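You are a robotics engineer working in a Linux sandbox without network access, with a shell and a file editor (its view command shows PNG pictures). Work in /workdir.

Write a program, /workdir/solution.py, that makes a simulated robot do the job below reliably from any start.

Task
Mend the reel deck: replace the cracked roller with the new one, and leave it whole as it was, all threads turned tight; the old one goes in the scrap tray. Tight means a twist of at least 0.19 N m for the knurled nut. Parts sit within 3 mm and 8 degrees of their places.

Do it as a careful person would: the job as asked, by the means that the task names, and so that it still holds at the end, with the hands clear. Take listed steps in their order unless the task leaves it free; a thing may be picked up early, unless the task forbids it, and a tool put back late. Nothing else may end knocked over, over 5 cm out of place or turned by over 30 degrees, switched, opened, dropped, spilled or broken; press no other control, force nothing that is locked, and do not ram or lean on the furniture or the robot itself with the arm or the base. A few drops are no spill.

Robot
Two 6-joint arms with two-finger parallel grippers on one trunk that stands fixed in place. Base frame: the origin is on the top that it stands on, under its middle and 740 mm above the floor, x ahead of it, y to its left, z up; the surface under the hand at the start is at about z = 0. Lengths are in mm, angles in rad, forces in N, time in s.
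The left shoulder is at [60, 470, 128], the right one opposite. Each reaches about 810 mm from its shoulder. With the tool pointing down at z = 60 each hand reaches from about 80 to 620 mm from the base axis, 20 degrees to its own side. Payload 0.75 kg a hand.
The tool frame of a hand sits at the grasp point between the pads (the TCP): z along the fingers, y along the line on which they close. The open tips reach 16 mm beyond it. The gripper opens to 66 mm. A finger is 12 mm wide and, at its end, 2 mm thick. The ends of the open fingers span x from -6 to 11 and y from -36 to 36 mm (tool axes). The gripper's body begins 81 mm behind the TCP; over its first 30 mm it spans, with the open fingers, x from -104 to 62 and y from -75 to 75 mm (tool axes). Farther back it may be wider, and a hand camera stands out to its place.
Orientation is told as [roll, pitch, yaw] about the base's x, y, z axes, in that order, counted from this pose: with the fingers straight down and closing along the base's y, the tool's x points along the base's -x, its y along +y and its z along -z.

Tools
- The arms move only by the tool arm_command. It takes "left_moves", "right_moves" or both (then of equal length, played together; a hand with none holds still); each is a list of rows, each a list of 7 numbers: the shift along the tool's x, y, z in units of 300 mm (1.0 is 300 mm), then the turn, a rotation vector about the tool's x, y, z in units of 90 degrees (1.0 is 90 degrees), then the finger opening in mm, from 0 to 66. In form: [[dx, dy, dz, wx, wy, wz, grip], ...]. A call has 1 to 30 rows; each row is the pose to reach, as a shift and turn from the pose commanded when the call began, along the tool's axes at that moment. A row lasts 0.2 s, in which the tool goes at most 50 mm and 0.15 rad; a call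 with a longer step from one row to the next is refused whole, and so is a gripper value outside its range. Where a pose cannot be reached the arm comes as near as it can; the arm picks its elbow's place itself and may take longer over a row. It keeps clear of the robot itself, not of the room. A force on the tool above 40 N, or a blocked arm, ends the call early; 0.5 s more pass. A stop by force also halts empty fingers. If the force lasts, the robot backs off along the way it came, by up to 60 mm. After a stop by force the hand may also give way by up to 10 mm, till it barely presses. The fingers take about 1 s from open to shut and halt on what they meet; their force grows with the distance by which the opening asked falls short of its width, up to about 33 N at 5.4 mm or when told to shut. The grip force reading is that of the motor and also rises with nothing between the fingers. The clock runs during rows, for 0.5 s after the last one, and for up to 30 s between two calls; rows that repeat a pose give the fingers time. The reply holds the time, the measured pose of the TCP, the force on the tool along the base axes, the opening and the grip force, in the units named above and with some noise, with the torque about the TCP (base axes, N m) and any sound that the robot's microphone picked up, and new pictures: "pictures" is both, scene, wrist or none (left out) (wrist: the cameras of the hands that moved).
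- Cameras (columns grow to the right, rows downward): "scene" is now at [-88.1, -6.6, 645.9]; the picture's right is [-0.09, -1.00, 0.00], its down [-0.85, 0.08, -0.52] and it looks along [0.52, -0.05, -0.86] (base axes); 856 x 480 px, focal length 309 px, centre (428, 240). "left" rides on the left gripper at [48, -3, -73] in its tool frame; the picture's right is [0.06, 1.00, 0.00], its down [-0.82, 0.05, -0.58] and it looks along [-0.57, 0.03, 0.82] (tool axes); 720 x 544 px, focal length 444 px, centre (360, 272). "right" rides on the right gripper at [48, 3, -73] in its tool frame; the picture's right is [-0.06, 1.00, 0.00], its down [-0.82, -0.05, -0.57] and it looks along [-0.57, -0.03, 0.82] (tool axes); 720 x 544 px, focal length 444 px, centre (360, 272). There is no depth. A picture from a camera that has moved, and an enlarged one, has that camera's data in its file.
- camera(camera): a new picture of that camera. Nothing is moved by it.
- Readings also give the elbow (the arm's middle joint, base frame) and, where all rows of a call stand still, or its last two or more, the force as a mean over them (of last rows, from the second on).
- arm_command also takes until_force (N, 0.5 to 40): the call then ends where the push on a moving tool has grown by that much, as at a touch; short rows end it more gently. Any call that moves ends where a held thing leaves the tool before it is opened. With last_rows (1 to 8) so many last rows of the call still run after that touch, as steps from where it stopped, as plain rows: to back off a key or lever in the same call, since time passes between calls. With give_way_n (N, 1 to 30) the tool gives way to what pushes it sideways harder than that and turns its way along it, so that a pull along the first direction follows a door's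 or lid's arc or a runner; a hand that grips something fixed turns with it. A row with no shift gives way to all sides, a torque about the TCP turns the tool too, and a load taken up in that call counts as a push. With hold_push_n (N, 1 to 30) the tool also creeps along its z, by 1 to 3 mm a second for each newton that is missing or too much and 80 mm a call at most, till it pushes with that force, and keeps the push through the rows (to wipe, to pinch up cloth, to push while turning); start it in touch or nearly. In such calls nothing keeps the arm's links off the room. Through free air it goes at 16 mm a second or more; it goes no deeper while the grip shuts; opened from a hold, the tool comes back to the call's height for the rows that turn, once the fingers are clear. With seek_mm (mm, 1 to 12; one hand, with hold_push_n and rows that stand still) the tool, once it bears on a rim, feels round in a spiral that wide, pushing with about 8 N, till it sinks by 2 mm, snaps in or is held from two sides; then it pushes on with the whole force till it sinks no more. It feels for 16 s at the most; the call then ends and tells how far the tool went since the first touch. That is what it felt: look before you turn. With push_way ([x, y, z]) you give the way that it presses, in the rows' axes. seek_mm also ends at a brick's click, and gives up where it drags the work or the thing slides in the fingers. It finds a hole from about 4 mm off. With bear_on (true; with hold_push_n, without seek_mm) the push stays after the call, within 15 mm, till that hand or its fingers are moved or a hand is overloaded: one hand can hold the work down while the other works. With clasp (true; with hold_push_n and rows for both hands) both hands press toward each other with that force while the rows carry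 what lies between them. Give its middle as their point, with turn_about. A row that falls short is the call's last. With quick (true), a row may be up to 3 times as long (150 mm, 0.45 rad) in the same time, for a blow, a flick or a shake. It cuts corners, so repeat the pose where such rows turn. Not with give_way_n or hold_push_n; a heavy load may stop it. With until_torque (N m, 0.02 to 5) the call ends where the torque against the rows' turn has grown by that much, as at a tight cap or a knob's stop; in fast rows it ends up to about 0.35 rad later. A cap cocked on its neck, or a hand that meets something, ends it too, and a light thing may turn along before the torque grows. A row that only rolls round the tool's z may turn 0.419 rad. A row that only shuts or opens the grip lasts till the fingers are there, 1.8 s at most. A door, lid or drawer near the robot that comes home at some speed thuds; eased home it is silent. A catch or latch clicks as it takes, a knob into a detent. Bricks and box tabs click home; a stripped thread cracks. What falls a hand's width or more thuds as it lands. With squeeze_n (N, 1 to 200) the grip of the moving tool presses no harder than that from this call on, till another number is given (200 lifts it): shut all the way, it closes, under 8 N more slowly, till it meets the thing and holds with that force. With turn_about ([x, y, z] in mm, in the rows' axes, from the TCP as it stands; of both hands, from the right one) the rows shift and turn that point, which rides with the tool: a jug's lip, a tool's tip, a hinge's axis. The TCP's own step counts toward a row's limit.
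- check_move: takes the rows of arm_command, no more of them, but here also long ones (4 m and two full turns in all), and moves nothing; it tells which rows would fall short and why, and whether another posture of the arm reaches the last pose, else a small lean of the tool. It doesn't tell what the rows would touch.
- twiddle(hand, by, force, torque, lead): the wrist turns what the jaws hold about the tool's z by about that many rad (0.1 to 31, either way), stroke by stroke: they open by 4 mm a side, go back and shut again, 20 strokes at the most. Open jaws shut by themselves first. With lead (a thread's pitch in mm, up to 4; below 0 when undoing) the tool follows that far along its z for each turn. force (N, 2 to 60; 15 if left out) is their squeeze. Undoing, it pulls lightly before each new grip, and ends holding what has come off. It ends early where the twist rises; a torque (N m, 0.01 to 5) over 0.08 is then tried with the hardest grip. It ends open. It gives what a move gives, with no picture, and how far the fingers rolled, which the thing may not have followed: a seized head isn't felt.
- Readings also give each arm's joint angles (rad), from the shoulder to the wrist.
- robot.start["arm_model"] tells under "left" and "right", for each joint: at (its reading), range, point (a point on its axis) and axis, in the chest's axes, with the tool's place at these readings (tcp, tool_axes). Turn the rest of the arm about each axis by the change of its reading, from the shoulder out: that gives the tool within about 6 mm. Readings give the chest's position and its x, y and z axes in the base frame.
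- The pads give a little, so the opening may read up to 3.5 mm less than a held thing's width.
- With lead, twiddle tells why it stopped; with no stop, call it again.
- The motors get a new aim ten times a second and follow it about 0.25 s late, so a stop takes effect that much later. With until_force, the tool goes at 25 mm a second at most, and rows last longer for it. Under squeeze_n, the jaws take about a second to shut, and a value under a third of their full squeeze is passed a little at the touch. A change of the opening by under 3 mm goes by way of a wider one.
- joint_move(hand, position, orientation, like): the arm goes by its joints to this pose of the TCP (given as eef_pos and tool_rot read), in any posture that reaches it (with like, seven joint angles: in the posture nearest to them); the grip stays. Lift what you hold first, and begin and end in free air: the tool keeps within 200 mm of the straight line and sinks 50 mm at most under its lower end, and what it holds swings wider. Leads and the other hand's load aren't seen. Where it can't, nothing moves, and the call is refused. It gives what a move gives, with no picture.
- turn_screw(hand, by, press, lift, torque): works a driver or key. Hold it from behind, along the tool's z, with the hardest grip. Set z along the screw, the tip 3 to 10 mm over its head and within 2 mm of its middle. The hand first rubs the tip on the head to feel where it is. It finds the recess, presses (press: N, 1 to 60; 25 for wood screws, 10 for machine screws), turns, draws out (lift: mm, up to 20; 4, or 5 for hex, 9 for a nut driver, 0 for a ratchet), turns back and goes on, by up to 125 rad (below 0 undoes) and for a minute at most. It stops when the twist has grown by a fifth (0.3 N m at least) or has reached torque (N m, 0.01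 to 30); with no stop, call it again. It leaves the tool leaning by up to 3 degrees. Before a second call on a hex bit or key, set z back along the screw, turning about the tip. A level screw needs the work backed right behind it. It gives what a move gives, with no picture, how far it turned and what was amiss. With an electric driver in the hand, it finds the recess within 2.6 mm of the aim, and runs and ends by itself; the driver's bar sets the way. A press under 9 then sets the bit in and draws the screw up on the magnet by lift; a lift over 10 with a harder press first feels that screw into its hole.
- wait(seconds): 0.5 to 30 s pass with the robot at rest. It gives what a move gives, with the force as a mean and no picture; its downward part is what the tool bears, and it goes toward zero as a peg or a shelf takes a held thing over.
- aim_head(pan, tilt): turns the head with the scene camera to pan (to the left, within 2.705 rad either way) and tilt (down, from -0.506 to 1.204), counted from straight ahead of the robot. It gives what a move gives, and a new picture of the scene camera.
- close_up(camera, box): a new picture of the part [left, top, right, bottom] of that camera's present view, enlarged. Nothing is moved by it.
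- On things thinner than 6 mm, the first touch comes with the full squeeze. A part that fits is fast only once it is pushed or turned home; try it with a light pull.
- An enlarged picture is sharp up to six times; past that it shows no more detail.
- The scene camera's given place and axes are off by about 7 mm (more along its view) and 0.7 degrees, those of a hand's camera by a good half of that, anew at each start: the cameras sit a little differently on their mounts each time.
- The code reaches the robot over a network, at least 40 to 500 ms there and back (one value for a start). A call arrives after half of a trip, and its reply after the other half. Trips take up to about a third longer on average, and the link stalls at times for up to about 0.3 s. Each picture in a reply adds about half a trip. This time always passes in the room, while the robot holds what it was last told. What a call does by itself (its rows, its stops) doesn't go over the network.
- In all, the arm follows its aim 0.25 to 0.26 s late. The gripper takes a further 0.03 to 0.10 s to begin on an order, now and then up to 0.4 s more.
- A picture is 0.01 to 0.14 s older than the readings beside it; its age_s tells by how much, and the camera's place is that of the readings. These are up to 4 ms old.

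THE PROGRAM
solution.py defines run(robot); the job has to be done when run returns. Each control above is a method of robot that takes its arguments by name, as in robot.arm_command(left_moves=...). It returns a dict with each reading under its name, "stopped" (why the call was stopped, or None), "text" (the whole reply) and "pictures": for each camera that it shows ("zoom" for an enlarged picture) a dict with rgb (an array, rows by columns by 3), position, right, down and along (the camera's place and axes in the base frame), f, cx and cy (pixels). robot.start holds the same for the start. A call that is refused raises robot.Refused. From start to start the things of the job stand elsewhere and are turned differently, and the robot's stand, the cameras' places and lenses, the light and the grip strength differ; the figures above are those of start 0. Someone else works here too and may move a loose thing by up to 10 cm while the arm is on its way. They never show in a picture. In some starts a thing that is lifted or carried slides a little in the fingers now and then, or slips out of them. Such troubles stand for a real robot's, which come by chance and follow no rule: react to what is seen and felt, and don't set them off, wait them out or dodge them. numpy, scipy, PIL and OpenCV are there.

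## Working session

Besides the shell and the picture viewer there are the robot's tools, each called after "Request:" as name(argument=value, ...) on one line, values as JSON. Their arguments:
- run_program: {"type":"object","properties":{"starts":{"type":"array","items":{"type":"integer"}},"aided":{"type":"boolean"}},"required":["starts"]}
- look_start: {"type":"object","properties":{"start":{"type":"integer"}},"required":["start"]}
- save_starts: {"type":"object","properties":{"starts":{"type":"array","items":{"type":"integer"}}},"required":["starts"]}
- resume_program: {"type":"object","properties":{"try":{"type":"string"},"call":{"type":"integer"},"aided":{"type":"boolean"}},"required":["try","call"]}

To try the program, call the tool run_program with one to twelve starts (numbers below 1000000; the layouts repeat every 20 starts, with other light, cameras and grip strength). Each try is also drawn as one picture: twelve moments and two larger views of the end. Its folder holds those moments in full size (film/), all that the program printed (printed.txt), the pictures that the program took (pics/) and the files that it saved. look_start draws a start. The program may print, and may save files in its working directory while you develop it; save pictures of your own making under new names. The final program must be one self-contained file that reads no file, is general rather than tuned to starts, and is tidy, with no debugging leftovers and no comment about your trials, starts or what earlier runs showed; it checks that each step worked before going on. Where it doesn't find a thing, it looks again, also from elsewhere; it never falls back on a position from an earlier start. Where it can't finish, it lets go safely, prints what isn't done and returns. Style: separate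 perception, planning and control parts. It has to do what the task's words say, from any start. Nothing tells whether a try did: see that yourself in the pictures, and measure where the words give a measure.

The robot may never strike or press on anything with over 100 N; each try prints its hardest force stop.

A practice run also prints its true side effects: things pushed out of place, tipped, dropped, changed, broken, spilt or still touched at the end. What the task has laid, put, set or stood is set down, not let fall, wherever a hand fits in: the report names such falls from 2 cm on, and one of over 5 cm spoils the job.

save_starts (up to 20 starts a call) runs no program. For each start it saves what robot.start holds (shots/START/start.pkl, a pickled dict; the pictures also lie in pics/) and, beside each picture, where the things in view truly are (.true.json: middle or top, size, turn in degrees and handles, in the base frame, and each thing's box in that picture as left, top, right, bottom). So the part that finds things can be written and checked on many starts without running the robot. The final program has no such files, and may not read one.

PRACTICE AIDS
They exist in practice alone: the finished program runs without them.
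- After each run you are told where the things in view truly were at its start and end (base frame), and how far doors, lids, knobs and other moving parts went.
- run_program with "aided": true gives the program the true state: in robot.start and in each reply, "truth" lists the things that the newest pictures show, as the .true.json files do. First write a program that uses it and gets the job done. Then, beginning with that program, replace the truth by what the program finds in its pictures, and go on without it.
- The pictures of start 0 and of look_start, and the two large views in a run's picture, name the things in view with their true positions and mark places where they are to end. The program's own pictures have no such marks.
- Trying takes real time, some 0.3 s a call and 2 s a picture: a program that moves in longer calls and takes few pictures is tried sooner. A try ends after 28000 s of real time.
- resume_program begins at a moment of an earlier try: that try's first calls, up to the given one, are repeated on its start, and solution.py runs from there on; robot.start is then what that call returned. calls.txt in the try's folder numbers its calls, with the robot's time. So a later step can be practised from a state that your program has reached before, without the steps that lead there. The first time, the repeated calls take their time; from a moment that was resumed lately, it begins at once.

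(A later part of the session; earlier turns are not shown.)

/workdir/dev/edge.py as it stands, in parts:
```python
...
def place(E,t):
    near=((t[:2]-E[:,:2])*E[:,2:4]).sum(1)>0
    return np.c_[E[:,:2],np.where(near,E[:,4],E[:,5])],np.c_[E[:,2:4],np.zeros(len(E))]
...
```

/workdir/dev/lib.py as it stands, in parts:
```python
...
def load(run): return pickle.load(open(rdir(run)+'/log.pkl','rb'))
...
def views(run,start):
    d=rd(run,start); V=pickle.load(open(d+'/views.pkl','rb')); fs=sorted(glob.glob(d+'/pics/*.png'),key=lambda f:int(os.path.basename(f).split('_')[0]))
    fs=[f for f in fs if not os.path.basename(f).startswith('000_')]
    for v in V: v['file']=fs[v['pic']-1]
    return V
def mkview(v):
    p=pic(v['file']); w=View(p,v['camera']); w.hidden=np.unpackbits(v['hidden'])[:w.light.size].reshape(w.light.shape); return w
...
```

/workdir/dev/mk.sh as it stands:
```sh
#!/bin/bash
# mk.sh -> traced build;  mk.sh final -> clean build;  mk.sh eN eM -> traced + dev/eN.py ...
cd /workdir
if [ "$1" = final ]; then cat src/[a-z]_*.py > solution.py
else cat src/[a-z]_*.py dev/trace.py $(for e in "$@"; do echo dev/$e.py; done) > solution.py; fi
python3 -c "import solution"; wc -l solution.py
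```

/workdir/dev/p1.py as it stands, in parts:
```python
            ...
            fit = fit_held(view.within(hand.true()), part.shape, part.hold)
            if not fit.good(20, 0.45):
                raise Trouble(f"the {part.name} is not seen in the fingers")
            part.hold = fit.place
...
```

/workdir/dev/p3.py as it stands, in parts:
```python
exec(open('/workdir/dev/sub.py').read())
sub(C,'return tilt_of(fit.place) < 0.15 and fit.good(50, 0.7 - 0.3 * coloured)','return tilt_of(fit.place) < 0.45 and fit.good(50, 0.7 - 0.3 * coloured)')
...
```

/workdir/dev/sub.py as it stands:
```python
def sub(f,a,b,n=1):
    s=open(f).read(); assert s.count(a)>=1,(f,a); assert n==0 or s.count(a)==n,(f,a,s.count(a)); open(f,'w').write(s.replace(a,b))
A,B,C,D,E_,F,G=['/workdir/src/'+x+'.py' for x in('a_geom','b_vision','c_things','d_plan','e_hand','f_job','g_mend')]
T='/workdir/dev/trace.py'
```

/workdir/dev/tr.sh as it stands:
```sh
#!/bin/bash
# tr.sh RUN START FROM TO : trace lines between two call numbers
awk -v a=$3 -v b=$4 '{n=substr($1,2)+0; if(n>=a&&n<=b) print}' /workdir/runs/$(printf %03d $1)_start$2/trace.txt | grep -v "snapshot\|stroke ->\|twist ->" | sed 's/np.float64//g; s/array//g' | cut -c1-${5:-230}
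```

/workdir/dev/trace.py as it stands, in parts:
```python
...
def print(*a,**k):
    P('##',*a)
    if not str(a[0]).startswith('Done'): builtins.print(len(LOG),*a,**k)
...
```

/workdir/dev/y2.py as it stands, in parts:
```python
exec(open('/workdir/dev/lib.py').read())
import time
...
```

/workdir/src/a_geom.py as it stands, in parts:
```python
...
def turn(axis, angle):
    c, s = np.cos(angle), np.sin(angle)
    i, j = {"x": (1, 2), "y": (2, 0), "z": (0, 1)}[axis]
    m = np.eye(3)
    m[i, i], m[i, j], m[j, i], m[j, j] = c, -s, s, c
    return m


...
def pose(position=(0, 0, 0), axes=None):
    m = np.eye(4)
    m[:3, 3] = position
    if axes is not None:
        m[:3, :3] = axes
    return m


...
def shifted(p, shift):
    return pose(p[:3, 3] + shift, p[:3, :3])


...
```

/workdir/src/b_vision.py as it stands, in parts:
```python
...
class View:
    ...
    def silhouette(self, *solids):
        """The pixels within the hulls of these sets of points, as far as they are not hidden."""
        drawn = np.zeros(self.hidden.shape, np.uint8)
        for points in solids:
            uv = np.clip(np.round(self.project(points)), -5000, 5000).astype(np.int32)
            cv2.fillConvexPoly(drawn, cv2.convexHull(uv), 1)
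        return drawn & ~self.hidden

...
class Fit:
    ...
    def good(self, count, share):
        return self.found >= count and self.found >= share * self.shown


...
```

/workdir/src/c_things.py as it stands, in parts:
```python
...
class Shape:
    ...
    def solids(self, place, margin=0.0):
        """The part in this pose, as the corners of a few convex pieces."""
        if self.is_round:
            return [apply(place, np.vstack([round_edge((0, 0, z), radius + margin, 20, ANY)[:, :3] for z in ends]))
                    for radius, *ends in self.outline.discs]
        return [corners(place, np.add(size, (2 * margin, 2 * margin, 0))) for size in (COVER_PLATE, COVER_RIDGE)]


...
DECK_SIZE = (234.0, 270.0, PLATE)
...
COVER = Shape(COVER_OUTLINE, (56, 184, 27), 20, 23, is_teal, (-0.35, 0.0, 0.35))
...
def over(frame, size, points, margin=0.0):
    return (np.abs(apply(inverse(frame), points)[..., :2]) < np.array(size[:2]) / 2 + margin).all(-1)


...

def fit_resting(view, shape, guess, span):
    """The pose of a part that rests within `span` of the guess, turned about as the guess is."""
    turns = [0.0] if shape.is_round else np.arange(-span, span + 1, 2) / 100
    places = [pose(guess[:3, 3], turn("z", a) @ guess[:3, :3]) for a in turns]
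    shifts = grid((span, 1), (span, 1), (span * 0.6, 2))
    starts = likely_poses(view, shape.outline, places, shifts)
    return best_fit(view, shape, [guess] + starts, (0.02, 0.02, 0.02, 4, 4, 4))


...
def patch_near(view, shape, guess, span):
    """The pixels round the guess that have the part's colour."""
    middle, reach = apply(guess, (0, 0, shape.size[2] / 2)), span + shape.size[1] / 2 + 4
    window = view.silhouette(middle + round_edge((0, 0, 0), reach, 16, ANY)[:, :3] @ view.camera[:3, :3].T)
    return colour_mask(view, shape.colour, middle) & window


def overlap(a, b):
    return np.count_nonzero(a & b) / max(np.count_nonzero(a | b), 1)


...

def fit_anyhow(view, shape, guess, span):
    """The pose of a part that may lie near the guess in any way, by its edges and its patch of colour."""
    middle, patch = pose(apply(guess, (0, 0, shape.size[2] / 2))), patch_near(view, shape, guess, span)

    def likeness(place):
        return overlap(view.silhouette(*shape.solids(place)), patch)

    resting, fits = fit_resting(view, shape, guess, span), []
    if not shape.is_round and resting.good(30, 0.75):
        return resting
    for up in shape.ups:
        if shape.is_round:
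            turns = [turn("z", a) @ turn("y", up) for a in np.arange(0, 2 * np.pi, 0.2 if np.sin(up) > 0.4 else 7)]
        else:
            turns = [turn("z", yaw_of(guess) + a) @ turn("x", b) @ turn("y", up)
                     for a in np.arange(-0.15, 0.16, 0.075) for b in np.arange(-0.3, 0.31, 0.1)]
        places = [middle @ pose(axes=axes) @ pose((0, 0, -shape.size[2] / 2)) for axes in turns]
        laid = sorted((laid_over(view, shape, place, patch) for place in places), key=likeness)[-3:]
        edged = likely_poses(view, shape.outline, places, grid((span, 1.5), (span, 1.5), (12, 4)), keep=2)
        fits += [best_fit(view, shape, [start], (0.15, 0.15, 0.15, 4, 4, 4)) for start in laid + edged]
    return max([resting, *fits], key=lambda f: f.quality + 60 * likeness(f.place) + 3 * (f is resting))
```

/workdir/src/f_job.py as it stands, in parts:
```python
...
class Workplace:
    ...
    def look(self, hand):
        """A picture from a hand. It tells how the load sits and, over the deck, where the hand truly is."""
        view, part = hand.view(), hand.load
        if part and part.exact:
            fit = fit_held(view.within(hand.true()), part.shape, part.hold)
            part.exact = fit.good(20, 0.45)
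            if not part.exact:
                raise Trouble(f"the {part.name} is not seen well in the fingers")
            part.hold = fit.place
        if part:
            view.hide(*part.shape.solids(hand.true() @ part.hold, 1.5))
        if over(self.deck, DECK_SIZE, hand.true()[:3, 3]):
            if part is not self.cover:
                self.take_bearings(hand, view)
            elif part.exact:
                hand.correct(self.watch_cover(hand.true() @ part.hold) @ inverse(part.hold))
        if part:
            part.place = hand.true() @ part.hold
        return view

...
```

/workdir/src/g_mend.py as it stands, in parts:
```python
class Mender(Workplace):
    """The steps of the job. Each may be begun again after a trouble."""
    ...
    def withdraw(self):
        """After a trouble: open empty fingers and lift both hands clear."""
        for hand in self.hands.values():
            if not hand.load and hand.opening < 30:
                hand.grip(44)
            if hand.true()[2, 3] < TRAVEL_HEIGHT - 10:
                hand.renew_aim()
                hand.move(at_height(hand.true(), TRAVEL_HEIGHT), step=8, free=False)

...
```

Request:
resume_program(try="018_start24", call=234, aided=true)

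```text
start 24: the program ran to its end; ended at 428 s after 33 calls; force stops 0; side effects: none; picture: runs/026_start24/film.png
truly, at the start (base frame, mm): new roller middle [381.0, -307.0, 20.0], turned -8.0 degrees; head cover middle [328.0, 20.0, 94.0], turned -90.0 degrees; knurled nut middle [328.0, 95.0, 104.0], turned -90.0 degrees; knurled nut middle [328.0, -55.0, 104.0], turned -90.0 degrees; scrap tray inside top [326.0, 343.0, 4.0], turned -120.0 degrees; portable reel deck middle [370.0, 20.0, 52.0], turned -90.0 degrees; scrap tray middle [326.0, 343.0, 15.0], turned -120.0 degrees; spares board middle [376.0, -325.0, 6.0], turned -90.0 degrees; reel deck leaflet middle [656.0, -53.0, 133.0], turned -88.0 degrees
truly, at the end (base frame, mm): new roller middle [381.0, -307.0, 20.0], turned -8.0 degrees; head cover middle [138.0, 141.0, 14.0], turned -91.0 degrees; knurled nut middle [376.0, 88.0, 74.0], turned -28.0 degrees; knurled nut middle [377.0, -48.0, 74.0], turned 91.0 degrees; cracked roller middle [333.0, 346.0, 13.0], turned -88.0 degrees; scrap tray inside top [328.0, 342.0, 4.0], turned -120.0 degrees; scrap tray middle [328.0, 342.0, 15.0], turned -120.0 degrees; spares board middle [376.0, -325.0, 6.0], turned -90.0 degrees; portable reel deck middle [370.0, 20.0, 52.0], turned -90.0 degrees; film viewer cord middle [214.0, -702.0, 134.0]
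```

Request:
resume_program(try="024_start25", call=226, aided=true)

```text
start 25: the program ran to its end; ended at 443 s after 58 calls; force stops 0; side effects: none; picture: runs/027_start25/film.png
truly, at the start (base frame, mm): new roller middle [227.0, -334.0, 20.0], turned -54.0 degrees; head cover middle [278.0, 20.0, 94.0], turned -90.0 degrees; knurled nut middle [278.0, 95.0, 104.0], turned -90.0 degrees; knurled nut middle [278.0, -55.0, 104.0], turned -90.0 degrees; scrap tray inside top [349.0, 305.0, 4.0], turned -85.0 degrees; portable reel deck middle [320.0, 20.0, 52.0], turned -90.0 degrees; reel deck leaflet middle [600.0, 144.0, 133.0], turned -86.0 degrees; spares board middle [296.0, -310.0, 6.0], turned -95.0 degrees; scrap tray middle [349.0, 305.0, 15.0], turned -85.0 degrees
truly, at the end (base frame, mm): new roller middle [227.0, -334.0, 20.0], turned -54.0 degrees; head cover middle [127.0, 149.0, 14.0], turned -91.0 degrees; knurled nut middle [328.0, 87.0, 74.0], turned 152.0 degrees; knurled nut middle [327.0, -49.0, 74.0], turned 87.0 degrees; cracked roller middle [278.0, -5.0, 75.0], turned -90.0 degrees; scrap tray inside top [349.0, 305.0, 4.0], turned -85.0 degrees; spares board middle [296.0, -310.0, 6.0], turned -95.0 degrees; portable reel deck middle [320.0, 20.0, 52.0], turned -90.0 degrees; scrap tray middle [349.0, 305.0, 15.0], turned -85.0 degrees; film viewer plug middle [147.0, -635.0, 215.0], turned 90.0 degrees; film viewer take-up reel middle [262.0, -729.0, 260.0], turned to 0.0 degrees (shut 0.0, open 360.0); film viewer cord middle [164.0, -702.0, 134.0]
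truly, parts that move: film viewer take-up reel turns from 0 (shut) to 360 (open) degrees: 0 at the start, 0 to 0 on the way, 0 at the end
```

```bash
cd /workdir && grep "sight" runs/018_start25/trace.txt | sed -n 14,30p | cut -c1-200; python3 - <<'EOF'
exec(open('/workdir/dev/lib.py').read())
import glob
for d in sorted(glob.glob('runs/01[78]_start*')+glob.glob('runs/02[0-9]_start*')):
    run,s=int(d[5:8]),int(d.split('start')[1])
    try: V=views(run,s)
    except Exception as e: continue
    last={}
    for v in V:
        if v['fn'] in('fit_resting','fit_anyhow') and v['args'][0]=='COVER' and 'zoom' not in v['file']: last[v['pic']]=v
    out=[]
    for p,v in last.items():
        w=mkview(v); drawn=w.silhouette(*COVER.solids(v['place'])); patch=patch_near(w,COVER,v['place'],30)
        out.append(f"{v['found']/max(v['shown'],1):.2f}/{overlap(drawn,patch):.2f}")
    print(d[5:],' '.join(out[:14]))
EOF
```

```text
017_start0 
017_start13 0.91/0.99 0.87/0.99 0.81/0.99 0.96/0.99 0.99/0.99 0.95/0.99 0.89/0.99
017_start14 0.83/1.00 0.80/0.99 0.94/0.99 0.93/0.99 0.90/0.99 0.85/0.99
017_start15 0.91/1.00 0.83/0.99 0.88/0.99 0.93/0.99 0.89/0.99 0.91/0.99
017_start2 0.86/1.00 0.79/0.99 0.92/0.99 0.90/0.99 0.89/0.99 0.86/1.00
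017_start3 0.79/0.99 0.78/0.99 0.96/0.99 0.97/0.99 0.94/0.99 0.92/0.99
017_start4 0.86/1.00 0.82/1.00 0.97/0.99 0.92/0.99 0.90/0.99 0.85/0.99
017_start5 0.86/0.99 0.78/0.99 0.84/0.99 0.89/0.99 0.82/0.99 0.88/0.98 0.89/0.99 0.82/0.99 0.86/0.99
017_start6 0.89/0.99 0.82/0.99 0.93/0.99 0.97/0.98 0.89/0.99 0.91/1.00
017_start7 0.90/0.99 0.81/0.99 0.94/0.99 0.97/0.99 0.94/0.99 0.89/0.99
017_start8 0.92/1.00 0.90/0.99 0.98/0.99 0.98/0.99 0.99/0.99 0.91/0.99
017_start9 0.91/1.00 0.83/0.99 0.89/0.99 0.93/0.99 0.89/0.99 0.87/0.99
018_start20 0.90/1.00 0.82/0.99 0.92/0.99
018_start21 0.84/0.99 0.84/0.99 0.97/0.99
018_start22 0.95/0.99 0.81/0.99 0.93/0.98 0.97/0.99 0.90/0.99 0.98/0.99 0.97/0.99 0.91/0.99 0.88/0.99
018_start23 0.85/1.00 0.76/0.99 0.90/0.98 0.92/0.98 0.89/0.98 0.89/0.99 0.90/0.98 0.91/0.99 0.93/0.98
018_start24 0.83/0.99 0.82/0.99 0.97/0.99
018_start25 0.87/0.99 0.82/0.99 0.75/0.94
018_start26 0.83/0.99 0.86/0.99 0.96/0.99 0.96/0.98 0.87/0.99 0.91/0.99
018_start27 0.83/0.99 0.84/0.99 0.93/0.99 0.97/0.99 0.92/0.99 0.88/0.99
018_start28 0.88/0.99 0.81/0.99 0.95/0.99 0.99/0.99 0.94/0.99 0.89/0.99
018_start29 0.90/0.99 0.92/1.00 1.00/0.99 0.99/0.99 1.00/0.99 0.89/0.99
018_start30 0.78/0.99 0.80/0.99 0.92/0.98 0.88/0.98 0.82/0.99 0.96/0.99 0.96/0.98 0.90/0.99 0.80/0.99
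018_start31 0.83/0.99 0.85/0.99 0.99/0.99 0.98/0.99 0.91/0.99 0.90/0.99
020_start21 
021_start23 0.96/0.98 0.90/0.98 0.87/0.97 0.85/0.97
022_start23 0.87/0.99 0.91/0.99 0.96/0.99 0.99/0.99 0.91/0.99 0.90/0.99 0.85/0.99
023_start24 
024_start25 0.81/0.98 0.83/0.98 0.84/0.98
025_start31 
026_start24 
027_start25 0.88/0.98 1.00/0.99 0.90/0.99 0.96/0.99
```

```bash
cd /workdir && cat > dev/p4.py <<'EOF'
exec(open('/workdir/dev/sub.py').read())
sub(F,'''            part.exact = fit.good(20, 0.45)
            if not part.exact:
''','''            if not fit.good(20, 0.45):
''')
sub(G,'''        """After a trouble: open empty fingers and lift both hands clear."""
        for hand in self.hands.values():
            if not hand.load and hand.opening < 30:
''','''        """After a trouble: lift both hands clear, with empty fingers open. A load may have shifted."""
        for hand in self.hands.values():
            if hand.load:
                hand.load.exact = False
            elif hand.opening < 30:
''')
EOF
python3 dev/p4.py
cat > dev/e21.py <<'EOF'

# ---- practice only: shift what is believed, as if someone had moved the thing
_steps21=Mender.steps
def steps21(m):
    rng=np.random.default_rng(int(abs(sum(m.link.robot.start['right_eef_pos']))*10)+globals().get('SEED',0))
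    kind=rng.choice(globals().get('KINDS',['cover','cover','tray','deck','deck']))
    at={'cover':7,'tray':5,'deck':int(rng.integers(2,10))}[kind]
    a=rng.uniform(0,7); d=np.array([np.cos(a),np.sin(a),0])*rng.uniform(15,100); yaw=rng.uniform(-.3,.3)
    steps=_steps21(m); name,step,*args=steps[at]; done=[]
    def mv(p,c,y): return pose(c+d,turn('z',y))@pose(-c)@p
    def shifted_step(*x):
        if not done:
            done.append(1); print('SHIFT',kind,name,d.round(),round(yaw,2))
            if kind=='cover': m.cover.place=mv(m.cover.place,m.cover.place[:3,3],yaw)
            if kind=='tray': m.tray=mv(m.tray,m.tray[:3,3],yaw)
            if kind=='deck':
                c=m.deck[:3,3].copy()
                for p in m.parts:
                    if over(m.deck,DECK_SIZE,p.place[:3,3]): p.place=mv(p.place,c,yaw/4)
                m.deck=mv(m.deck,c,yaw/4)
        return step(*x)
    steps[at]=(name,shifted_step,*args)
    return steps
Mender.steps=steps21
EOF
dev/mk.sh e20 e21; mkdir -p backup/src_028; cp src/*.py backup/src_028/
```

```text
1856 solution.py
```

Request:
run_program(starts=[32,33,34,35,36,37,38,39,40,41,42,43], aided=true)

```text
start 32: the program ran to its end; ended at 1010 s after 630 calls; force stops 0; side effects: none; picture: runs/028_start32/film.png
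truly, at the start (base frame, mm): new roller middle [349.0, -302.0, 20.0], turned -104.0 degrees; head cover middle [278.0, 20.0, 94.0], turned -90.0 degrees; knurled nut middle [278.0, 95.0, 104.0], turned -90.0 degrees; knurled nut middle [278.0, -55.0, 104.0], turned -90.0 degrees; scrap tray inside top [320.0, 351.0, 4.0], turned -101.0 degrees; portable reel deck middle [320.0, 20.0, 52.0], turned -90.0 degrees; reel deck leaflet middle [571.0, 89.0, 133.0], turned -94.0 degrees; scrap tray middle [320.0, 351.0, 15.0], turned -101.0 degrees; spares board middle [317.0, -325.0, 6.0], turned -97.0 degrees
truly, at the end (base frame, mm): head cover middle [278.0, 20.0, 93.0], turned -90.0 degrees; knurled nut middle [278.0, 95.0, 104.0], turned -87.0 degrees; knurled nut middle [278.0, -55.0, 104.0], turned 100.0 degrees; cracked roller middle [325.0, 362.0, 13.0], turned -80.0 degrees; scrap tray inside top [321.0, 351.0, 4.0], turned -101.0 degrees; scrap tray middle [321.0, 351.0, 15.0], turned -101.0 degrees; spares board middle [317.0, -325.0, 6.0], turned -97.0 degrees; film viewer plug middle [147.0, -635.0, 215.0], turned 90.0 degrees; film viewer cord middle [164.0, -702.0, 134.0]; film viewer take-up reel middle [262.0, -729.0, 260.0], turned to 0.0 degrees (shut 0.0, open 360.0); portable reel deck middle [320.0, 20.0, 52.0], turned -90.0 degrees; reel deck leaflet middle [571.0, 89.0, 133.0], turned -94.0 degrees
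truly, parts that move: film viewer take-up reel turns from 0 (shut) to 360 (open) degrees: 0 at the start, 0 to 0 on the way, 0 at the end
207 INJECT cover [-168.   71.  111.]
209 the cover slipped out of the fingers; trying again
228 SHIFT tray put the cracked roller in the scrap tray [15. 99.  0.] -0.04

start 33: the program ran to its end; ended at 1278 s after 865 calls; force stops 0; side effects: none; picture: runs/028_start33/film.png
truly, at the start (base frame, mm): new roller middle [193.0, -339.0, 20.0], turned -137.0 degrees; head cover middle [278.0, -30.0, 94.0], turned -90.0 degrees; knurled nut middle [278.0, 45.0, 104.0], turned -90.0 degrees; knurled nut middle [278.0, -105.0, 104.0], turned -90.0 degrees; scrap tray inside top [288.0, 300.0, 4.0], turned -95.0 degrees; portable reel deck middle [320.0, -30.0, 52.0], turned -90.0 degrees; spares board middle [293.0, -332.0, 6.0], turned -86.0 degrees; scrap tray middle [288.0, 300.0, 15.0], turned -95.0 degrees; reel deck leaflet middle [620.0, 7.0, 133.0], turned -93.0 degrees
truly, at the end (base frame, mm): head cover middle [277.0, -29.0, 93.0], turned -90.0 degrees; knurled nut middle [278.0, 45.0, 104.0], turned -80.0 degrees; knurled nut middle [278.0, -105.0, 104.0], turned 97.0 degrees; cracked roller middle [290.0, 296.0, 13.0], turned -87.0 degrees; scrap tray inside top [286.0, 297.0, 4.0], turned -95.0 degrees; spares board middle [293.0, -332.0, 6.0], turned -86.0 degrees; scrap tray middle [286.0, 297.0, 15.0], turned -95.0 degrees; portable reel deck middle [320.0, -30.0, 52.0], turned -90.0 degrees
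truly, parts that move: film viewer take-up reel turns from 0 (shut) to 360 (open) degrees: 0 at the start, 0 to 0 on the way, 0 at the end
93 INJECT left nut [ -6.  71. 139.]
95 the left nut slipped out of the fingers; trying again
215 INJECT cover [-156.  -27.  127.]
217 the cover slipped out of the fingers; trying again
466 SHIFT cover fit the cover [ -2. -81.   0.] -0.11

start 34: the program ran to its end; ended at 916 s after 617 calls; force stops 0; side effects: none; picture: runs/028_start34/film.png
truly, at the start (base frame, mm): new roller middle [191.0, -259.0, 20.0], turned 49.0 degrees; head cover middle [278.0, 20.0, 94.0], turned -90.0 degrees; knurled nut middle [278.0, 95.0, 104.0], turned -90.0 degrees; knurled nut middle [278.0, -55.0, 104.0], turned -90.0 degrees; scrap tray inside top [292.0, 355.0, 4.0], turned -59.0 degrees; portable reel deck middle [320.0, 20.0, 52.0], turned -90.0 degrees; spares board middle [276.0, -293.0, 6.0], turned -91.0 degrees; scrap tray middle [292.0, 355.0, 15.0], turned -59.0 degrees; reel deck leaflet middle [573.0, 54.0, 133.0], turned -91.0 degrees
truly, at the end (base frame, mm): head cover middle [279.0, 19.0, 93.0], turned -90.0 degrees; knurled nut middle [278.0, 95.0, 104.0], turned 100.0 degrees; knurled nut middle [278.0, -55.0, 104.0], turned 96.0 degrees; cracked roller middle [287.0, 355.0, 13.0], turned -78.0 degrees; scrap tray inside top [292.0, 353.0, 4.0], turned -59.0 degrees; scrap tray middle [292.0, 353.0, 15.0], turned -59.0 degrees; spares board middle [276.0, -293.0, 6.0], turned -91.0 degrees; film viewer plug middle [147.0, -635.0, 215.0], turned 90.0 degrees; portable reel deck middle [320.0, 20.0, 52.0], turned -90.0 degrees; film viewer take-up reel middle [262.0, -729.0,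 260.0], turned to 0.0 degrees (shut 0.0, open 360.0); film viewer cord middle [164.0, -702.0, 134.0]; reel deck leaflet middle [573.0, 54.0, 133.0], turned -91.0 degrees
truly, parts that move: film viewer take-up reel turns from 0 (shut) to 360 (open) degrees: 0 at the start, 0 to 0 on the way, 0 at the end
220 SHIFT tray put the cracked roller in the scrap tray [33.  3.  0.] -0.04
314 INJECT cover [-166.   86.   98.]
316 the cover slipped out of the fingers; trying again

start 35: the program ran to its end; ended at 976 s after 702 calls; force stops 0; side effects: none; picture: runs/028_start35/film.png
truly, at the start (base frame, mm): new roller middle [235.0, -218.0, 20.0], turned 71.0 degrees; head cover middle [328.0, -30.0, 94.0], turned -90.0 degrees; knurled nut middle [328.0, 45.0, 104.0], turned -90.0 degrees; knurled nut middle [328.0, -105.0, 104.0], turned -90.0 degrees; scrap tray inside top [462.0, 261.0, 4.0], turned -88.0 degrees; portable reel deck middle [370.0, -30.0, 52.0], turned -90.0 degrees; spares board middle [344.0, -346.0, 6.0], turned -95.0 degrees; scrap tray middle [462.0, 261.0, 15.0], turned -88.0 degrees; reel deck leaflet middle [658.0, 10.0, 133.0], turned -92.0 degrees
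truly, at the end (base frame, mm): head cover middle [329.0, -30.0, 93.0], turned -90.0 degrees; knurled nut middle [328.0, 45.0, 104.0], turned -85.0 degrees; knurled nut middle [328.0, -105.0, 104.0], turned 108.0 degrees; cracked roller middle [467.0, 268.0, 13.0], turned -51.0 degrees; scrap tray inside top [463.0, 262.0, 4.0], turned -88.0 degrees; spares board middle [344.0, -346.0, 6.0], turned -95.0 degrees; scrap tray middle [463.0, 262.0, 15.0], turned -88.0 degrees; film viewer plug middle [197.0, -685.0, 215.0], turned 90.0 degrees; portable reel deck middle [370.0, -30.0, 52.0], turned -90.0 degrees; film viewer cord middle [214.0, -752.0, 134.0]; film viewer take-up reel middle [312.0, -779.0, 260.0], turned to 0.0 degrees (shut 0.0, open 360.0)
truly, parts that move: film viewer take-up reel turns from 0 (shut) to 360 (open) degrees: 0 at the start, 0 to 0 on the way, 0 at the end
223 SHIFT tray put the cracked roller in the scrap tray [-70. -34.   0.] -0.0
308 INJECT new roller [ -98. -123.   96.]
341 INJECT cover [-151.  -49.  159.]
343 the cover slipped out of the fingers; trying again

start 36: the program ran to its end; ended at 991 s after 675 calls; force stops 0; side effects: none; picture: runs/028_start36/film.png
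truly, at the start (base frame, mm): new roller middle [329.0, -190.0, 20.0], turned 99.0 degrees; head cover middle [278.0, 20.0, 94.0], turned -90.0 degrees; knurled nut middle [278.0, 95.0, 104.0], turned -90.0 degrees; knurled nut middle [278.0, -55.0, 104.0], turned -90.0 degrees; scrap tray inside top [271.0, 365.0, 4.0], turned -63.0 degrees; portable reel deck middle [320.0, 20.0, 52.0], turned -90.0 degrees; spares board middle [320.0, -292.0, 6.0], turned -86.0 degrees; reel deck leaflet middle [617.0, -89.0, 133.0], turned -89.0 degrees; scrap tray middle [271.0, 365.0, 15.0], turned -63.0 degrees
truly, at the end (base frame, mm): head cover middle [278.0, 21.0, 93.0], turned -90.0 degrees; knurled nut middle [278.0, 95.0, 104.0], turned -79.0 degrees; knurled nut middle [278.0, -55.0, 104.0], turned 65.0 degrees; cracked roller middle [272.0, 374.0, 13.0], turned -96.0 degrees; scrap tray inside top [271.0, 365.0, 4.0], turned -63.0 degrees; scrap tray middle [271.0, 365.0, 15.0], turned -63.0 degrees; spares board middle [320.0, -292.0, 6.0], turned -86.0 degrees; film viewer plug middle [147.0, -635.0, 215.0], turned 90.0 degrees; film viewer take-up reel middle [262.0, -729.0, 260.0], turned to 0.0 degrees (shut 0.0, open 360.0); film viewer cord middle [164.0, -702.0, 134.0]; portable reel deck middle [320.0, 20.0, 52.0], turned -90.0 degrees; reel deck leaflet middle [617.0, -89.0, 133.0], turned -89.0 degrees
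truly, parts that move: film viewer take-up reel turns from 0 (shut) to 360 (open) degrees: 0 at the start, 0 to 0 on the way, 0 at the end
247 INJECT cracked roller [-46. 224.  82.]
249 the cracked roller slipped out of the fingers; trying again
318 SHIFT cover fit the cover [ 81. -18.   0.] -0.2
325 the cover is not where it was seen; trying again

start 37: the program ran to its end; ended at 756 s after 412 calls; force stops 0; side effects: reel cover is still touched; picture: runs/028_start37/film.png
truly, at the start (base frame, mm): new roller middle [323.0, -333.0, 20.0], turned -12.0 degrees; head cover middle [328.0, -30.0, 94.0], turned -90.0 degrees; knurled nut middle [328.0, 45.0, 104.0], turned -90.0 degrees; knurled nut middle [328.0, -105.0, 104.0], turned -90.0 degrees; scrap tray inside top [322.0, 318.0, 4.0], turned -59.0 degrees; portable reel deck middle [370.0, -30.0, 52.0], turned -90.0 degrees; scrap tray middle [322.0, 318.0, 15.0], turned -59.0 degrees; spares board middle [373.0, -340.0, 6.0], turned -85.0 degrees; reel deck leaflet middle [664.0, 52.0, 133.0], turned -94.0 degrees
truly, at the end (base frame, mm): new roller middle [328.0, -55.0, 75.0], turned -11.0 degrees; head cover middle [277.0, -355.0, 203.0], turned -145.0 degrees; knurled nut middle [377.0, 38.0, 74.0], turned -26.0 degrees; knurled nut middle [376.0, -99.0, 74.0], turned 88.0 degrees; cracked roller middle [324.0, 322.0, 13.0], turned -58.0 degrees; scrap tray inside top [323.0, 318.0, 4.0], turned -59.0 degrees; scrap tray middle [323.0, 318.0, 15.0], turned -59.0 degrees; spares board middle [373.0, -340.0, 6.0], turned -85.0 degrees; portable reel deck middle [370.0, -30.0, 52.0], turned -90.0 degrees
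214 INJECT cover [-139.  -58.  141.]
216 the cover slipped out of the fingers; trying again
317 SHIFT deck fit the cover [-85. -47.   0.] -0.1
317 neither hand can get at the cover; trying again
325 the right camera does not show the deck where it was; trying again
344 the fingers missed the cover; trying again
364 the cover was not found; trying again
376 the cover was not found; trying again
387 the cover was not found; trying again
398 the cover was not found; trying again
412 Stopped: the cover was not found. Not done: fit the cover, fit and tighten the right nut, fit and tighten the left nut, bring the hands clear.

start 38: the program ran to its end; ended at 1216 s after 799 calls; force stops 0; side effects: none; picture: runs/028_start38/film.png
truly, at the start (base frame, mm): new roller middle [229.0, -231.0, 20.0], turned 1.0 degrees; head cover middle [328.0, -30.0, 94.0], turned -90.0 degrees; knurled nut middle [328.0, 45.0, 104.0], turned -90.0 degrees; knurled nut middle [328.0, -105.0, 104.0], turned -90.0 degrees; scrap tray inside top [407.0, 300.0, 4.0], turned -85.0 degrees; portable reel deck middle [370.0, -30.0, 52.0], turned -90.0 degrees; spares board middle [338.0, -349.0, 6.0], turned -79.0 degrees; scrap tray middle [407.0, 300.0, 15.0], turned -85.0 degrees; reel deck leaflet middle [659.0, 7.0, 133.0], turned -91.0 degrees
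truly, at the end (base frame, mm): head cover middle [328.0, -30.0, 93.0], turned -90.0 degrees; knurled nut middle [328.0, 45.0, 104.0], turned 49.0 degrees; knurled nut middle [328.0, -105.0, 104.0], turned 109.0 degrees; cracked roller middle [409.0, 303.0, 13.0], turned -136.0 degrees; scrap tray inside top [407.0, 300.0, 4.0], turned -85.0 degrees; spares board middle [338.0, -349.0, 6.0], turned -79.0 degrees; scrap tray middle [407.0, 300.0, 15.0], turned -85.0 degrees; portable reel deck middle [370.0, -30.0, 52.0], turned -90.0 degrees
105 INJECT left nut [-15.  72. 145.]
107 the left nut slipped out of the fingers; trying again
232 INJECT cover [-168.  -57.   83.]
234 the cover slipped out of the fingers; trying again
440 SHIFT cover fit the cover [39.  4.  0.] -0.22
440 neither hand can get at the cover; trying again

start 39: the program ran to its end; ended at 430 s after 308 calls; force stops 0; side effects: none; picture: runs/028_start39/film.png
truly, at the start (base frame, mm): new roller middle [281.0, -373.0, 20.0], turned -95.0 degrees; head cover middle [328.0, -30.0, 94.0], turned -90.0 degrees; knurled nut middle [328.0, 45.0, 104.0], turned -90.0 degrees; knurled nut middle [328.0, -105.0, 104.0], turned -90.0 degrees; scrap tray inside top [405.0, 296.0, 4.0], turned -60.0 degrees; portable reel deck middle [370.0, -30.0, 52.0], turned -90.0 degrees; spares board middle [354.0, -379.0, 6.0], turned -77.0 degrees; scrap tray middle [405.0, 296.0, 15.0], turned -60.0 degrees; reel deck leaflet middle [642.0, 33.0, 133.0], turned -85.0 degrees
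truly, at the end (base frame, mm): new roller middle [281.0, -373.0, 20.0], turned -95.0 degrees; head cover middle [327.0, -96.0, 108.0], turned -91.0 degrees; knurled nut middle [378.0, 38.0, 74.0], turned 74.0 degrees; knurled nut middle [379.0, -99.0, 74.0], turned 93.0 degrees; cracked roller middle [328.0, -55.0, 75.0], turned -90.0 degrees; scrap tray inside top [405.0, 296.0, 4.0], turned -60.0 degrees; spares board middle [354.0, -379.0, 6.0], turned -77.0 degrees; scrap tray middle [405.0, 296.0, 15.0], turned -60.0 degrees; film viewer plug middle [197.0, -685.0, 215.0], turned 90.0 degrees; portable reel deck middle [370.0, -30.0, 52.0], turned -90.0 degrees; film viewer cord middle [214.0, -752.0, 134.0]; film viewer take-up reel middle [312.0, -779.0, 260.0], turned to 0.0 degrees (shut 0.0, open 360.0)
truly, parts that move: film viewer take-up reel turns from 0 (shut) to 360 (open) degrees: 0 at the start, 0 to 0 on the way, 0 at the end
108 INJECT left nut [-26.  71. 145.]
110 the left nut slipped out of the fingers; trying again
257 there is no free place for the cover; trying again
260 there is no free place for the cover; trying again
263 there is no free place for the cover; trying again
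266 there is no free place for the cover; trying again
271 there is no free place for the cover; trying again
274 there is no free place for the cover; trying again
278 there is no free place for the cover; trying again
308 Stopped: there is no free place for the cover. Not done: take off the cover, stand the nuts up, put the cracked roller in the scrap tray, fit the new roller, fit the cover, fit and tighten the right nut, fit and tighten the left nut, bring the hands clear.

start 40: the program ran to its end; ended at 971 s after 726 calls; force stops 0; side effects: none; picture: runs/028_start40/film.png
truly, at the start (base frame, mm): new roller middle [395.0, -323.0, 20.0], turned -61.0 degrees; head cover middle [328.0, -30.0, 94.0], turned -90.0 degrees; knurled nut middle [328.0, 45.0, 104.0], turned -90.0 degrees; knurled nut middle [328.0, -105.0, 104.0], turned -90.0 degrees; scrap tray inside top [321.0, 264.0, 4.0], turned -70.0 degrees; portable reel deck middle [370.0, -30.0, 52.0], turned -90.0 degrees; scrap tray middle [321.0, 264.0, 15.0], turned -70.0 degrees; spares board middle [370.0, -383.0, 6.0], turned -96.0 degrees; reel deck leaflet middle [655.0, -11.0, 133.0], turned -91.0 degrees
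truly, at the end (base frame, mm): head cover middle [329.0, -31.0, 93.0], turned -90.0 degrees; knurled nut middle [328.0, 45.0, 104.0], turned 95.0 degrees; knurled nut middle [328.0, -105.0, 104.0], turned 103.0 degrees; cracked roller middle [322.0, 271.0, 13.0], turned -57.0 degrees; scrap tray inside top [321.0, 263.0, 4.0], turned -70.0 degrees; scrap tray middle [321.0, 263.0, 15.0], turned -70.0 degrees; spares board middle [370.0, -383.0, 6.0], turned -96.0 degrees; film viewer plug middle [197.0, -685.0, 215.0], turned 90.0 degrees; portable reel deck middle [370.0, -30.0, 52.0], turned -90.0 degrees; film viewer cord middle [214.0, -752.0, 134.0]; film viewer take-up reel middle [312.0, -779.0, 260.0], turned to 0.0 degrees (shut 0.0, open 360.0)
truly, parts that move: film viewer take-up reel turns from 0 (shut) to 360 (open) degrees: 0 at the start, 0 to 0 on the way, 0 at the end
213 SHIFT tray put the cracked roller in the scrap tray [-9. 72.  0.] 0.15
293 INJECT new roller [ -12. -149.  103.]
295 the new roller slipped out of the fingers; trying again
577 the left nut slipped out of the fingers; trying again

start 41: the program ran to its end; ended at 1042 s after 732 calls; force stops 0; side effects: none; picture: runs/028_start41/film.png
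truly, at the start (base frame, mm): new roller middle [362.0, -173.0, 20.0], turned -120.0 degrees; head cover middle [328.0, 20.0, 94.0], turned -90.0 degrees; knurled nut middle [328.0, 95.0, 104.0], turned -90.0 degrees; knurled nut middle [328.0, -55.0, 104.0], turned -90.0 degrees; scrap tray inside top [405.0, 362.0, 4.0], turned -100.0 degrees; portable reel deck middle [370.0, 20.0, 52.0], turned -90.0 degrees; scrap tray middle [405.0, 362.0, 15.0], turned -100.0 degrees; spares board middle [359.0, -292.0, 6.0], turned -82.0 degrees; reel deck leaflet middle [645.0, 98.0, 133.0], turned -88.0 degrees
truly, at the end (base frame, mm): head cover middle [328.0, 20.0, 94.0], turned -90.0 degrees; knurled nut middle [360.0, 108.0, 74.0], turned -54.0 degrees; knurled nut middle [328.0, -55.0, 104.0], turned 85.0 degrees; cracked roller middle [406.0, 364.0, 13.0], turned -78.0 degrees; scrap tray inside top [405.0, 362.0, 4.0], turned -100.0 degrees; spares board middle [359.0, -292.0, 6.0], turned -82.0 degrees; scrap tray middle [405.0, 362.0, 15.0], turned -100.0 degrees; film viewer cord middle [214.0, -702.0, 134.0]; portable reel deck middle [370.0, 20.0, 52.0], turned -90.0 degrees
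202 INJECT cover [-53.   4. 154.]
204 the cover slipped out of the fingers; trying again
213 SHIFT tray put the cracked roller in the scrap tray [29. 21.  0.] -0.28
259 the new roller is not where it was seen; trying again
554 INJECT left nut [ -4.  70. 141.]
556 the left nut slipped out of the fingers; trying again
600 the left nut was not found; trying again
644 the left nut does not come away; trying again
645 neither hand can get at the left nut; trying again
680 the left nut does not come away; trying again
694 the left nut does not come away; trying again
715 the left nut does not come away; trying again
732 Stopped: the left nut does not come away. Not done: fit and tighten the left nut, bring the hands clear.

start 42: the program ran to its end; ended at 692 s after 385 calls; force stops 0; side effects: reel roller old was dropped, not set down; picture: runs/028_start42/film.png
truly, at the start (base frame, mm): new roller middle [327.0, -354.0, 20.0], turned 65.0 degrees; head cover middle [328.0, -30.0, 94.0], turned -90.0 degrees; knurled nut middle [328.0, 45.0, 104.0], turned -90.0 degrees; knurled nut middle [328.0, -105.0, 104.0], turned -90.0 degrees; scrap tray inside top [461.0, 312.0, 4.0], turned -80.0 degrees; portable reel deck middle [370.0, -30.0, 52.0], turned -90.0 degrees; spares board middle [360.0, -335.0, 6.0], turned -95.0 degrees; scrap tray middle [461.0, 312.0, 15.0], turned -80.0 degrees; reel deck leaflet middle [677.0, -19.0, 133.0], turned -88.0 degrees
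truly, at the end (base frame, mm): new roller middle [327.0, -354.0, 20.0], turned 65.0 degrees; head cover middle [133.0, -102.0, 14.0], turned -90.0 degrees; knurled nut middle [379.0, 38.0, 74.0], turned -29.0 degrees; knurled nut middle [378.0, -99.0, 74.0], turned 92.0 degrees; cracked roller middle [238.0, -15.0, 16.0], turned -122.0 degrees; scrap tray inside top [461.0, 312.0, 4.0], turned -80.0 degrees; spares board middle [360.0, -335.0, 6.0], turned -95.0 degrees; scrap tray middle [461.0, 312.0, 15.0], turned -80.0 degrees; portable reel deck middle [370.0, -30.0, 52.0], turned -90.0 degrees
248 INJECT cracked roller [-132.   25.  120.]
250 the cracked roller slipped out of the fingers; trying again
270 the cracked roller is not where it was seen; trying again
289 the cracked roller is not where it was seen; trying again
308 the cracked roller is not where it was seen; trying again
328 the cracked roller is not where it was seen; trying again
346 the cracked roller is not where it was seen; trying again
365 the cracked roller is not where it was seen; trying again
385 Stopped: the cracked roller is not where it was seen. Not done: put the cracked roller in the scrap tray, fit the new roller, fit the cover, fit and tighten the right nut, fit and tighten the left nut, bring the hands clear.

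start 43: the program ran to its end; ended at 1088 s after 693 calls; force stops 0; side effects: none; picture: runs/028_start43/film.png
truly, at the start (base frame, mm): new roller middle [231.0, -276.0, 20.0], turned -26.0 degrees; head cover middle [328.0, 20.0, 94.0], turned -90.0 degrees; knurled nut middle [328.0, 95.0, 104.0], turned -90.0 degrees; knurled nut middle [328.0, -55.0, 104.0], turned -90.0 degrees; scrap tray inside top [437.0, 302.0, 4.0], turned -76.0 degrees; portable reel deck middle [370.0, 20.0, 52.0], turned -90.0 degrees; scrap tray middle [437.0, 302.0, 15.0], turned -76.0 degrees; spares board middle [328.0, -284.0, 6.0], turned -86.0 degrees; reel deck leaflet middle [662.0, -12.0, 133.0], turned -95.0 degrees
truly, at the end (base frame, mm): head cover middle [328.0, 20.0, 93.0], turned -90.0 degrees; knurled nut middle [328.0, 95.0, 104.0], turned -93.0 degrees; knurled nut middle [328.0, -55.0, 104.0], turned 98.0 degrees; cracked roller middle [444.0, 311.0, 13.0], turned -81.0 degrees; scrap tray inside top [437.0, 302.0, 4.0], turned -76.0 degrees; spares board middle [328.0, -284.0, 6.0], turned -86.0 degrees; scrap tray middle [437.0, 302.0, 15.0], turned -76.0 degrees; film viewer plug middle [197.0, -635.0, 215.0], turned 90.0 degrees; film viewer cord middle [214.0, -702.0, 134.0]; film viewer take-up reel middle [312.0, -729.0, 260.0], turned to 0.0 degrees (shut 0.0, open 360.0); portable reel deck middle [370.0, 20.0, 52.0], turned -90.0 degrees
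truly, parts that move: film viewer take-up reel turns from 0 (shut) to 360 (open) degrees: 0 at the start, 0 to 0 on the way, 0 at the end
199 INJECT cover [-53.   6. 154.]
201 the cover slipped out of the fingers; trying again
209 SHIFT tray put the cracked roller in the scrap tray [-12.  29.   0.] 0.15
530 the left nut slipped out of the fingers; trying again
```

```bash
cd /workdir; dev/tr.sh 28 37 317 366 230
```

```text
[317 t550]   look pic56 tcp [-40.96 -24.47 124.46] Fz -5.6 deck 100/104 d[-0.01 -0.1 0.08] 0.16deg
[317 t550]  sight -> True 85/103 new roller at [-41.86 -25.07 65.63] tilt 0.7 | T [328.0, -55.0, 75.0] err [ 0. -0.1 -0.4] yaw -11.0 tilt 0
[317 t550] ## Done: fit the new roller.
[317 t550] ## SHIFT deck fit the cover [-85. -47. 0.] -0.1
[317 t550] take right cover
[317 t550] ## neither hand can get at the cover; trying again
[318 t554] take right cover
[318 t554]  search cover
[322 t560]   candidates -> [([172., -97., 5.])]
[325 t569]    look pic59 tcp [-109.95 -26.5 93.26] Fz 5.0 deck 6/53 d[0. 0. 0.] 0.00deg
[325 t569] ## the right camera does not show the deck where it was; trying again
[329 t577] find_deck -> True 259/272 (([367.88, -25.4 , 0. ]), (0.11854096424144382))
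[329 t577] find_tray -> True [322.17 325.79 0. ]
[329 t577] take right cover
[329 t577]  search cover
[331 t577]   candidates -> [([172., -97., 5.])]
[334 t587]    look pic63 tcp [-195.17 -70.6 90.16] Fz 5.3
[334 t587]   sight -> True 65/95 (3.7s) 65/95 (8.1s) cover at [-195.2 -64.21 -1.14] tilt 0.5 | T [172.0, -101.0, 14.0] err [ 2.9 6.7 -1.6] yaw -95.0 tilt 180
[334 t587]  pick right cover
[337 t598]    look pic64 tcp [-193.95 -62.7 85.56] Fz -0.8
[337 t598]   sight -> True 62/75 (3.7s) 62/75 (3.7s) cover at [-195.37 -66.75 -0.03] tilt 1.5 | T [172.0, -101.0, 14.0] err [ 2.8 3.9 -0.5] yaw -95.0 tilt 180
[339 t603]    look pic65 tcp [-193.56 -66.91 59.56] Fz 4.9
[339 t603]   sight -> True 55/76 cover at [-196.41 -67.59 2.8 ] tilt 1.1 | T [172.0, -101.0, 14.0] err [1.7 3.2 2.3] yaw -95.0 tilt 180
[344 t610] ## the fingers missed the cover; trying again
[346 t617] take right cover
[346 t617]  search cover
[349 t622]   candidates -> []
[352 t627]   candidates -> []
[358 t638]   candidates -> []
[362 t647]   candidates -> []
[364 t652] ## the cover was not found; trying again
[364 t652] take right cover
[364 t652]  search cover
[365 t652]   candidates -> []
```

```bash
cd /workdir && dev/tr.sh 28 39 108 260 200 | grep -v "look pic" | head -50; echo; dev/tr.sh 28 42 248 290 230
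```

```text
[108 t162]   ## INJECT left nut [-26. 71. 145.]
[110 t164] ## the left nut slipped out of the fingers; trying again
[112 t167] search left nut
[120 t172]  candidates -> [([354., 42., 93.]), ([379., 45., 63.]), ([ 361., -113., 63.]), ([557., 508., 5.]), ([545., 467., 5.])]
[123 t185]  sight -> True 77/85 77/85 (2.6s) left nut at [-24.59 71.41 93.95] tilt 1.1 | T [345.0, 41.0, 105.0] err [0.2 0.4 0.4] yaw 70.0 tilt 0
[123 t185] take left left nut
[123 t185]  pick left left nut
[126 t190]   sight -> True 82/86 82/86 (2.6s) left nut at [-24.59 71.33 93.89] tilt 1.1 | T [345.0, 41.0, 105.0] err [0.2 0.3 0.4] yaw 70.0 tilt 0
[128 t195]   sight -> True 73/86 left nut at [-24.43 71.42 93.59] tilt 1.5 | T [345.0, 41.0, 105.0] err [0.4 0.2 0.1] yaw 70.0 tilt 0
[133 t201]   pull -> True Fz -8.1
[135 t202] put_aside left left nut left
[136 t202]  set_down left nut [382.86 37.89 62.6 ] yaw -0.07
[136 t202]   carry left left nut
[144 t212]   let_go left
[147 t215]   sight -> True 74/86 74/86 left nut at [ 8.29 67.64 62.85] tilt 0.7 | T [378.0, 38.0, 74.0] err [ 0.3 -0.5 0.4] yaw 74.0 tilt 0
[147 t215] ## Done: take off the left nut.
[164 t238] sight -> True 67/85 right nut at [-41.53 -74.75 92.44] tilt 0.4 | T [328.0, -105.0, 104.0] err [ 0.5 0.2 -0.1] yaw -90.0 tilt 0
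[219 t336] sight -> True 67/86 right nut at [-42. -74.69 98.5 ] tilt 0.8 | T [328.0, -105.0, 110.0] err [ 0.1 0.4 -0. ] yaw 122.0 tilt 0
[219 t336] pick right right nut
[221 t338]  sight -> True 81/86 81/86 (2.7s) right nut at [-41.79 -74.92 97.88] tilt 0.5 | T [328.0, -105.0, 110.0] err [ 0.3 0.2 -0.6] yaw 122.0 tilt 0
[223 t342]  sight -> True 74/86 right nut at [-41.99 -74.87 98.2 ] tilt 1.2 | T [328.0, -105.0, 110.0] err [ 0.2 0.3 -0.3] yaw 122.0 tilt 0
[229 t350]  pull -> True Fz -2.6
[231 t351] put_aside right right nut right
[232 t351]  set_down right nut [383.43 -98.11 62.6 ] yaw 0.08
[232 t351]   carry right right nut
[237 t358]   let_go right
[240 t361]   sight -> True 69/85 69/85 right nut at [ 9.19 -69.14 61.86] tilt 0.3 | T [379.0, -99.0, 74.0] err [ 0.3 -0.2 -0.6] yaw 93.0 tilt 0
[240 t361] ## Done: take off the right nut.
[240 t361] take right cover
[240 t361]  pick right cover
[244 t369]   sight -> True 77/93 (4.1s) 77/93 (4.1s) cover at [-41.98 0.43 79.95] tilt 0.3 | T [328.0, -30.0, 94.0] err [-0. 0.5 -0.6] yaw -90.0 tilt 0
[246 t374]   sight -> True 62/79 cover at [-42. 0.34 80.13] tilt 0.6 | T [328.0, -30.0, 94.0] err [-0.1 0.4 -0.4] yaw -90.0 tilt 0
[250 t380]   pull -> True Fz -7.9
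[253 t382]   watch_cover -> deck 213/272 cover 68/84 range 1.0025 d [ 0.18 -0.4 0.65] rot [ 0.15 -0.97 -0.04] cover at [-41.26 0.15 119.09] tilt 1.0 | T [328.0, -30.0, 132.0] err [0.5 0.1 0.6] yaw -90
[253 t382] put_aside right cover right
[257 t387] ## there is no free place for the cover; trying again
[257 t387] take right cover
[257 t387]  put_aside right cover right
[260 t388] ## there is no free place for the cover; trying again
[260 t388] take right cover
[260 t388]  put_aside right cover right

[248 t391]    ## INJECT cracked roller [-132. 25. 120.]
[249 t392]    >> arm_command heard: thud
[250 t394] ## the cracked roller slipped out of the fingers; trying again
[252 t397] search cracked roller
[256 t402]  candidates -> [([241., -28., 5.])]
[259 t410]   look pic41 tcp [-135.42 17.05 80. ] Fz 5.2
[259 t410]  sight -> True 69/103 69/103 cracked roller at [-136.93 14.68 4.6 ] tilt 1.9 | T [238.0, -15.0, 16.0] err [-5. -0. -2.4] yaw -122.0 tilt 141
[259 t410] take left cracked roller
[262 t419]  pick left cracked roller
[268 t429]    look pic42 tcp [-137.33 15.8 78.96] Fz -2.1
[268 t429]   sight -> True 63/103 63/103 cracked roller at [-134.62 16.03 6.07] tilt 1.2 | T [238.0, -15.0, 16.0] err [-2.6 1.2 -0.9] yaw -122.0 tilt 141
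[270 t434]    look pic43 tcp [-149.82 17.64 53.36] Fz -2.2
[270 t434]   sight -> False 35/105 cracked roller at [-134.62 16.03 6.07] tilt 1.2 | T [238.0, -15.0, 16.0] err [-2.6 1.2 -0.9] yaw -122.0 tilt 141
[270 t434] ## the cracked roller is not where it was seen; trying again
[271 t438] search cracked roller
[275 t444]  candidates -> [([241., -29., 5.])]
[281 t456]   look pic46 tcp [-134.41 20.74 82.3 ] Fz -4.3
[281 t456]  sight -> True 47/103 69/98 cracked roller at [-130.64 14.56 -0.32] tilt 16.3 | T [238.0, -15.0, 16.0] err [-1.2 -0.7 -7.7] yaw -122.0 tilt 141
[281 t456] take left cracked roller
[284 t465]  pick left cracked roller
[287 t472]    look pic47 tcp [-133.32 17.19 75.06] Fz 4.8
[287 t472]   sight -> True 53/77 53/77 cracked roller at [-129.37 17.02 4.36] tilt 16.4 | T [238.0, -15.0, 16.0] err [ 0.1 1.8 -3. ] yaw -122.0 tilt 141
[289 t475]    look pic48 tcp [-143.23 15.32 51.06] Fz -1.2
[289 t475]   sight -> False 36/102 cracked roller at [-129.37 17.02 4.36] tilt 16.4 | T [238.0, -15.0, 16.0] err [ 0.1 1.8 -3. ] yaw -122.0 tilt 141
[289 t475] ## the cracked roller is not where it was seen; trying again
[290 t479] search cracked roller
```

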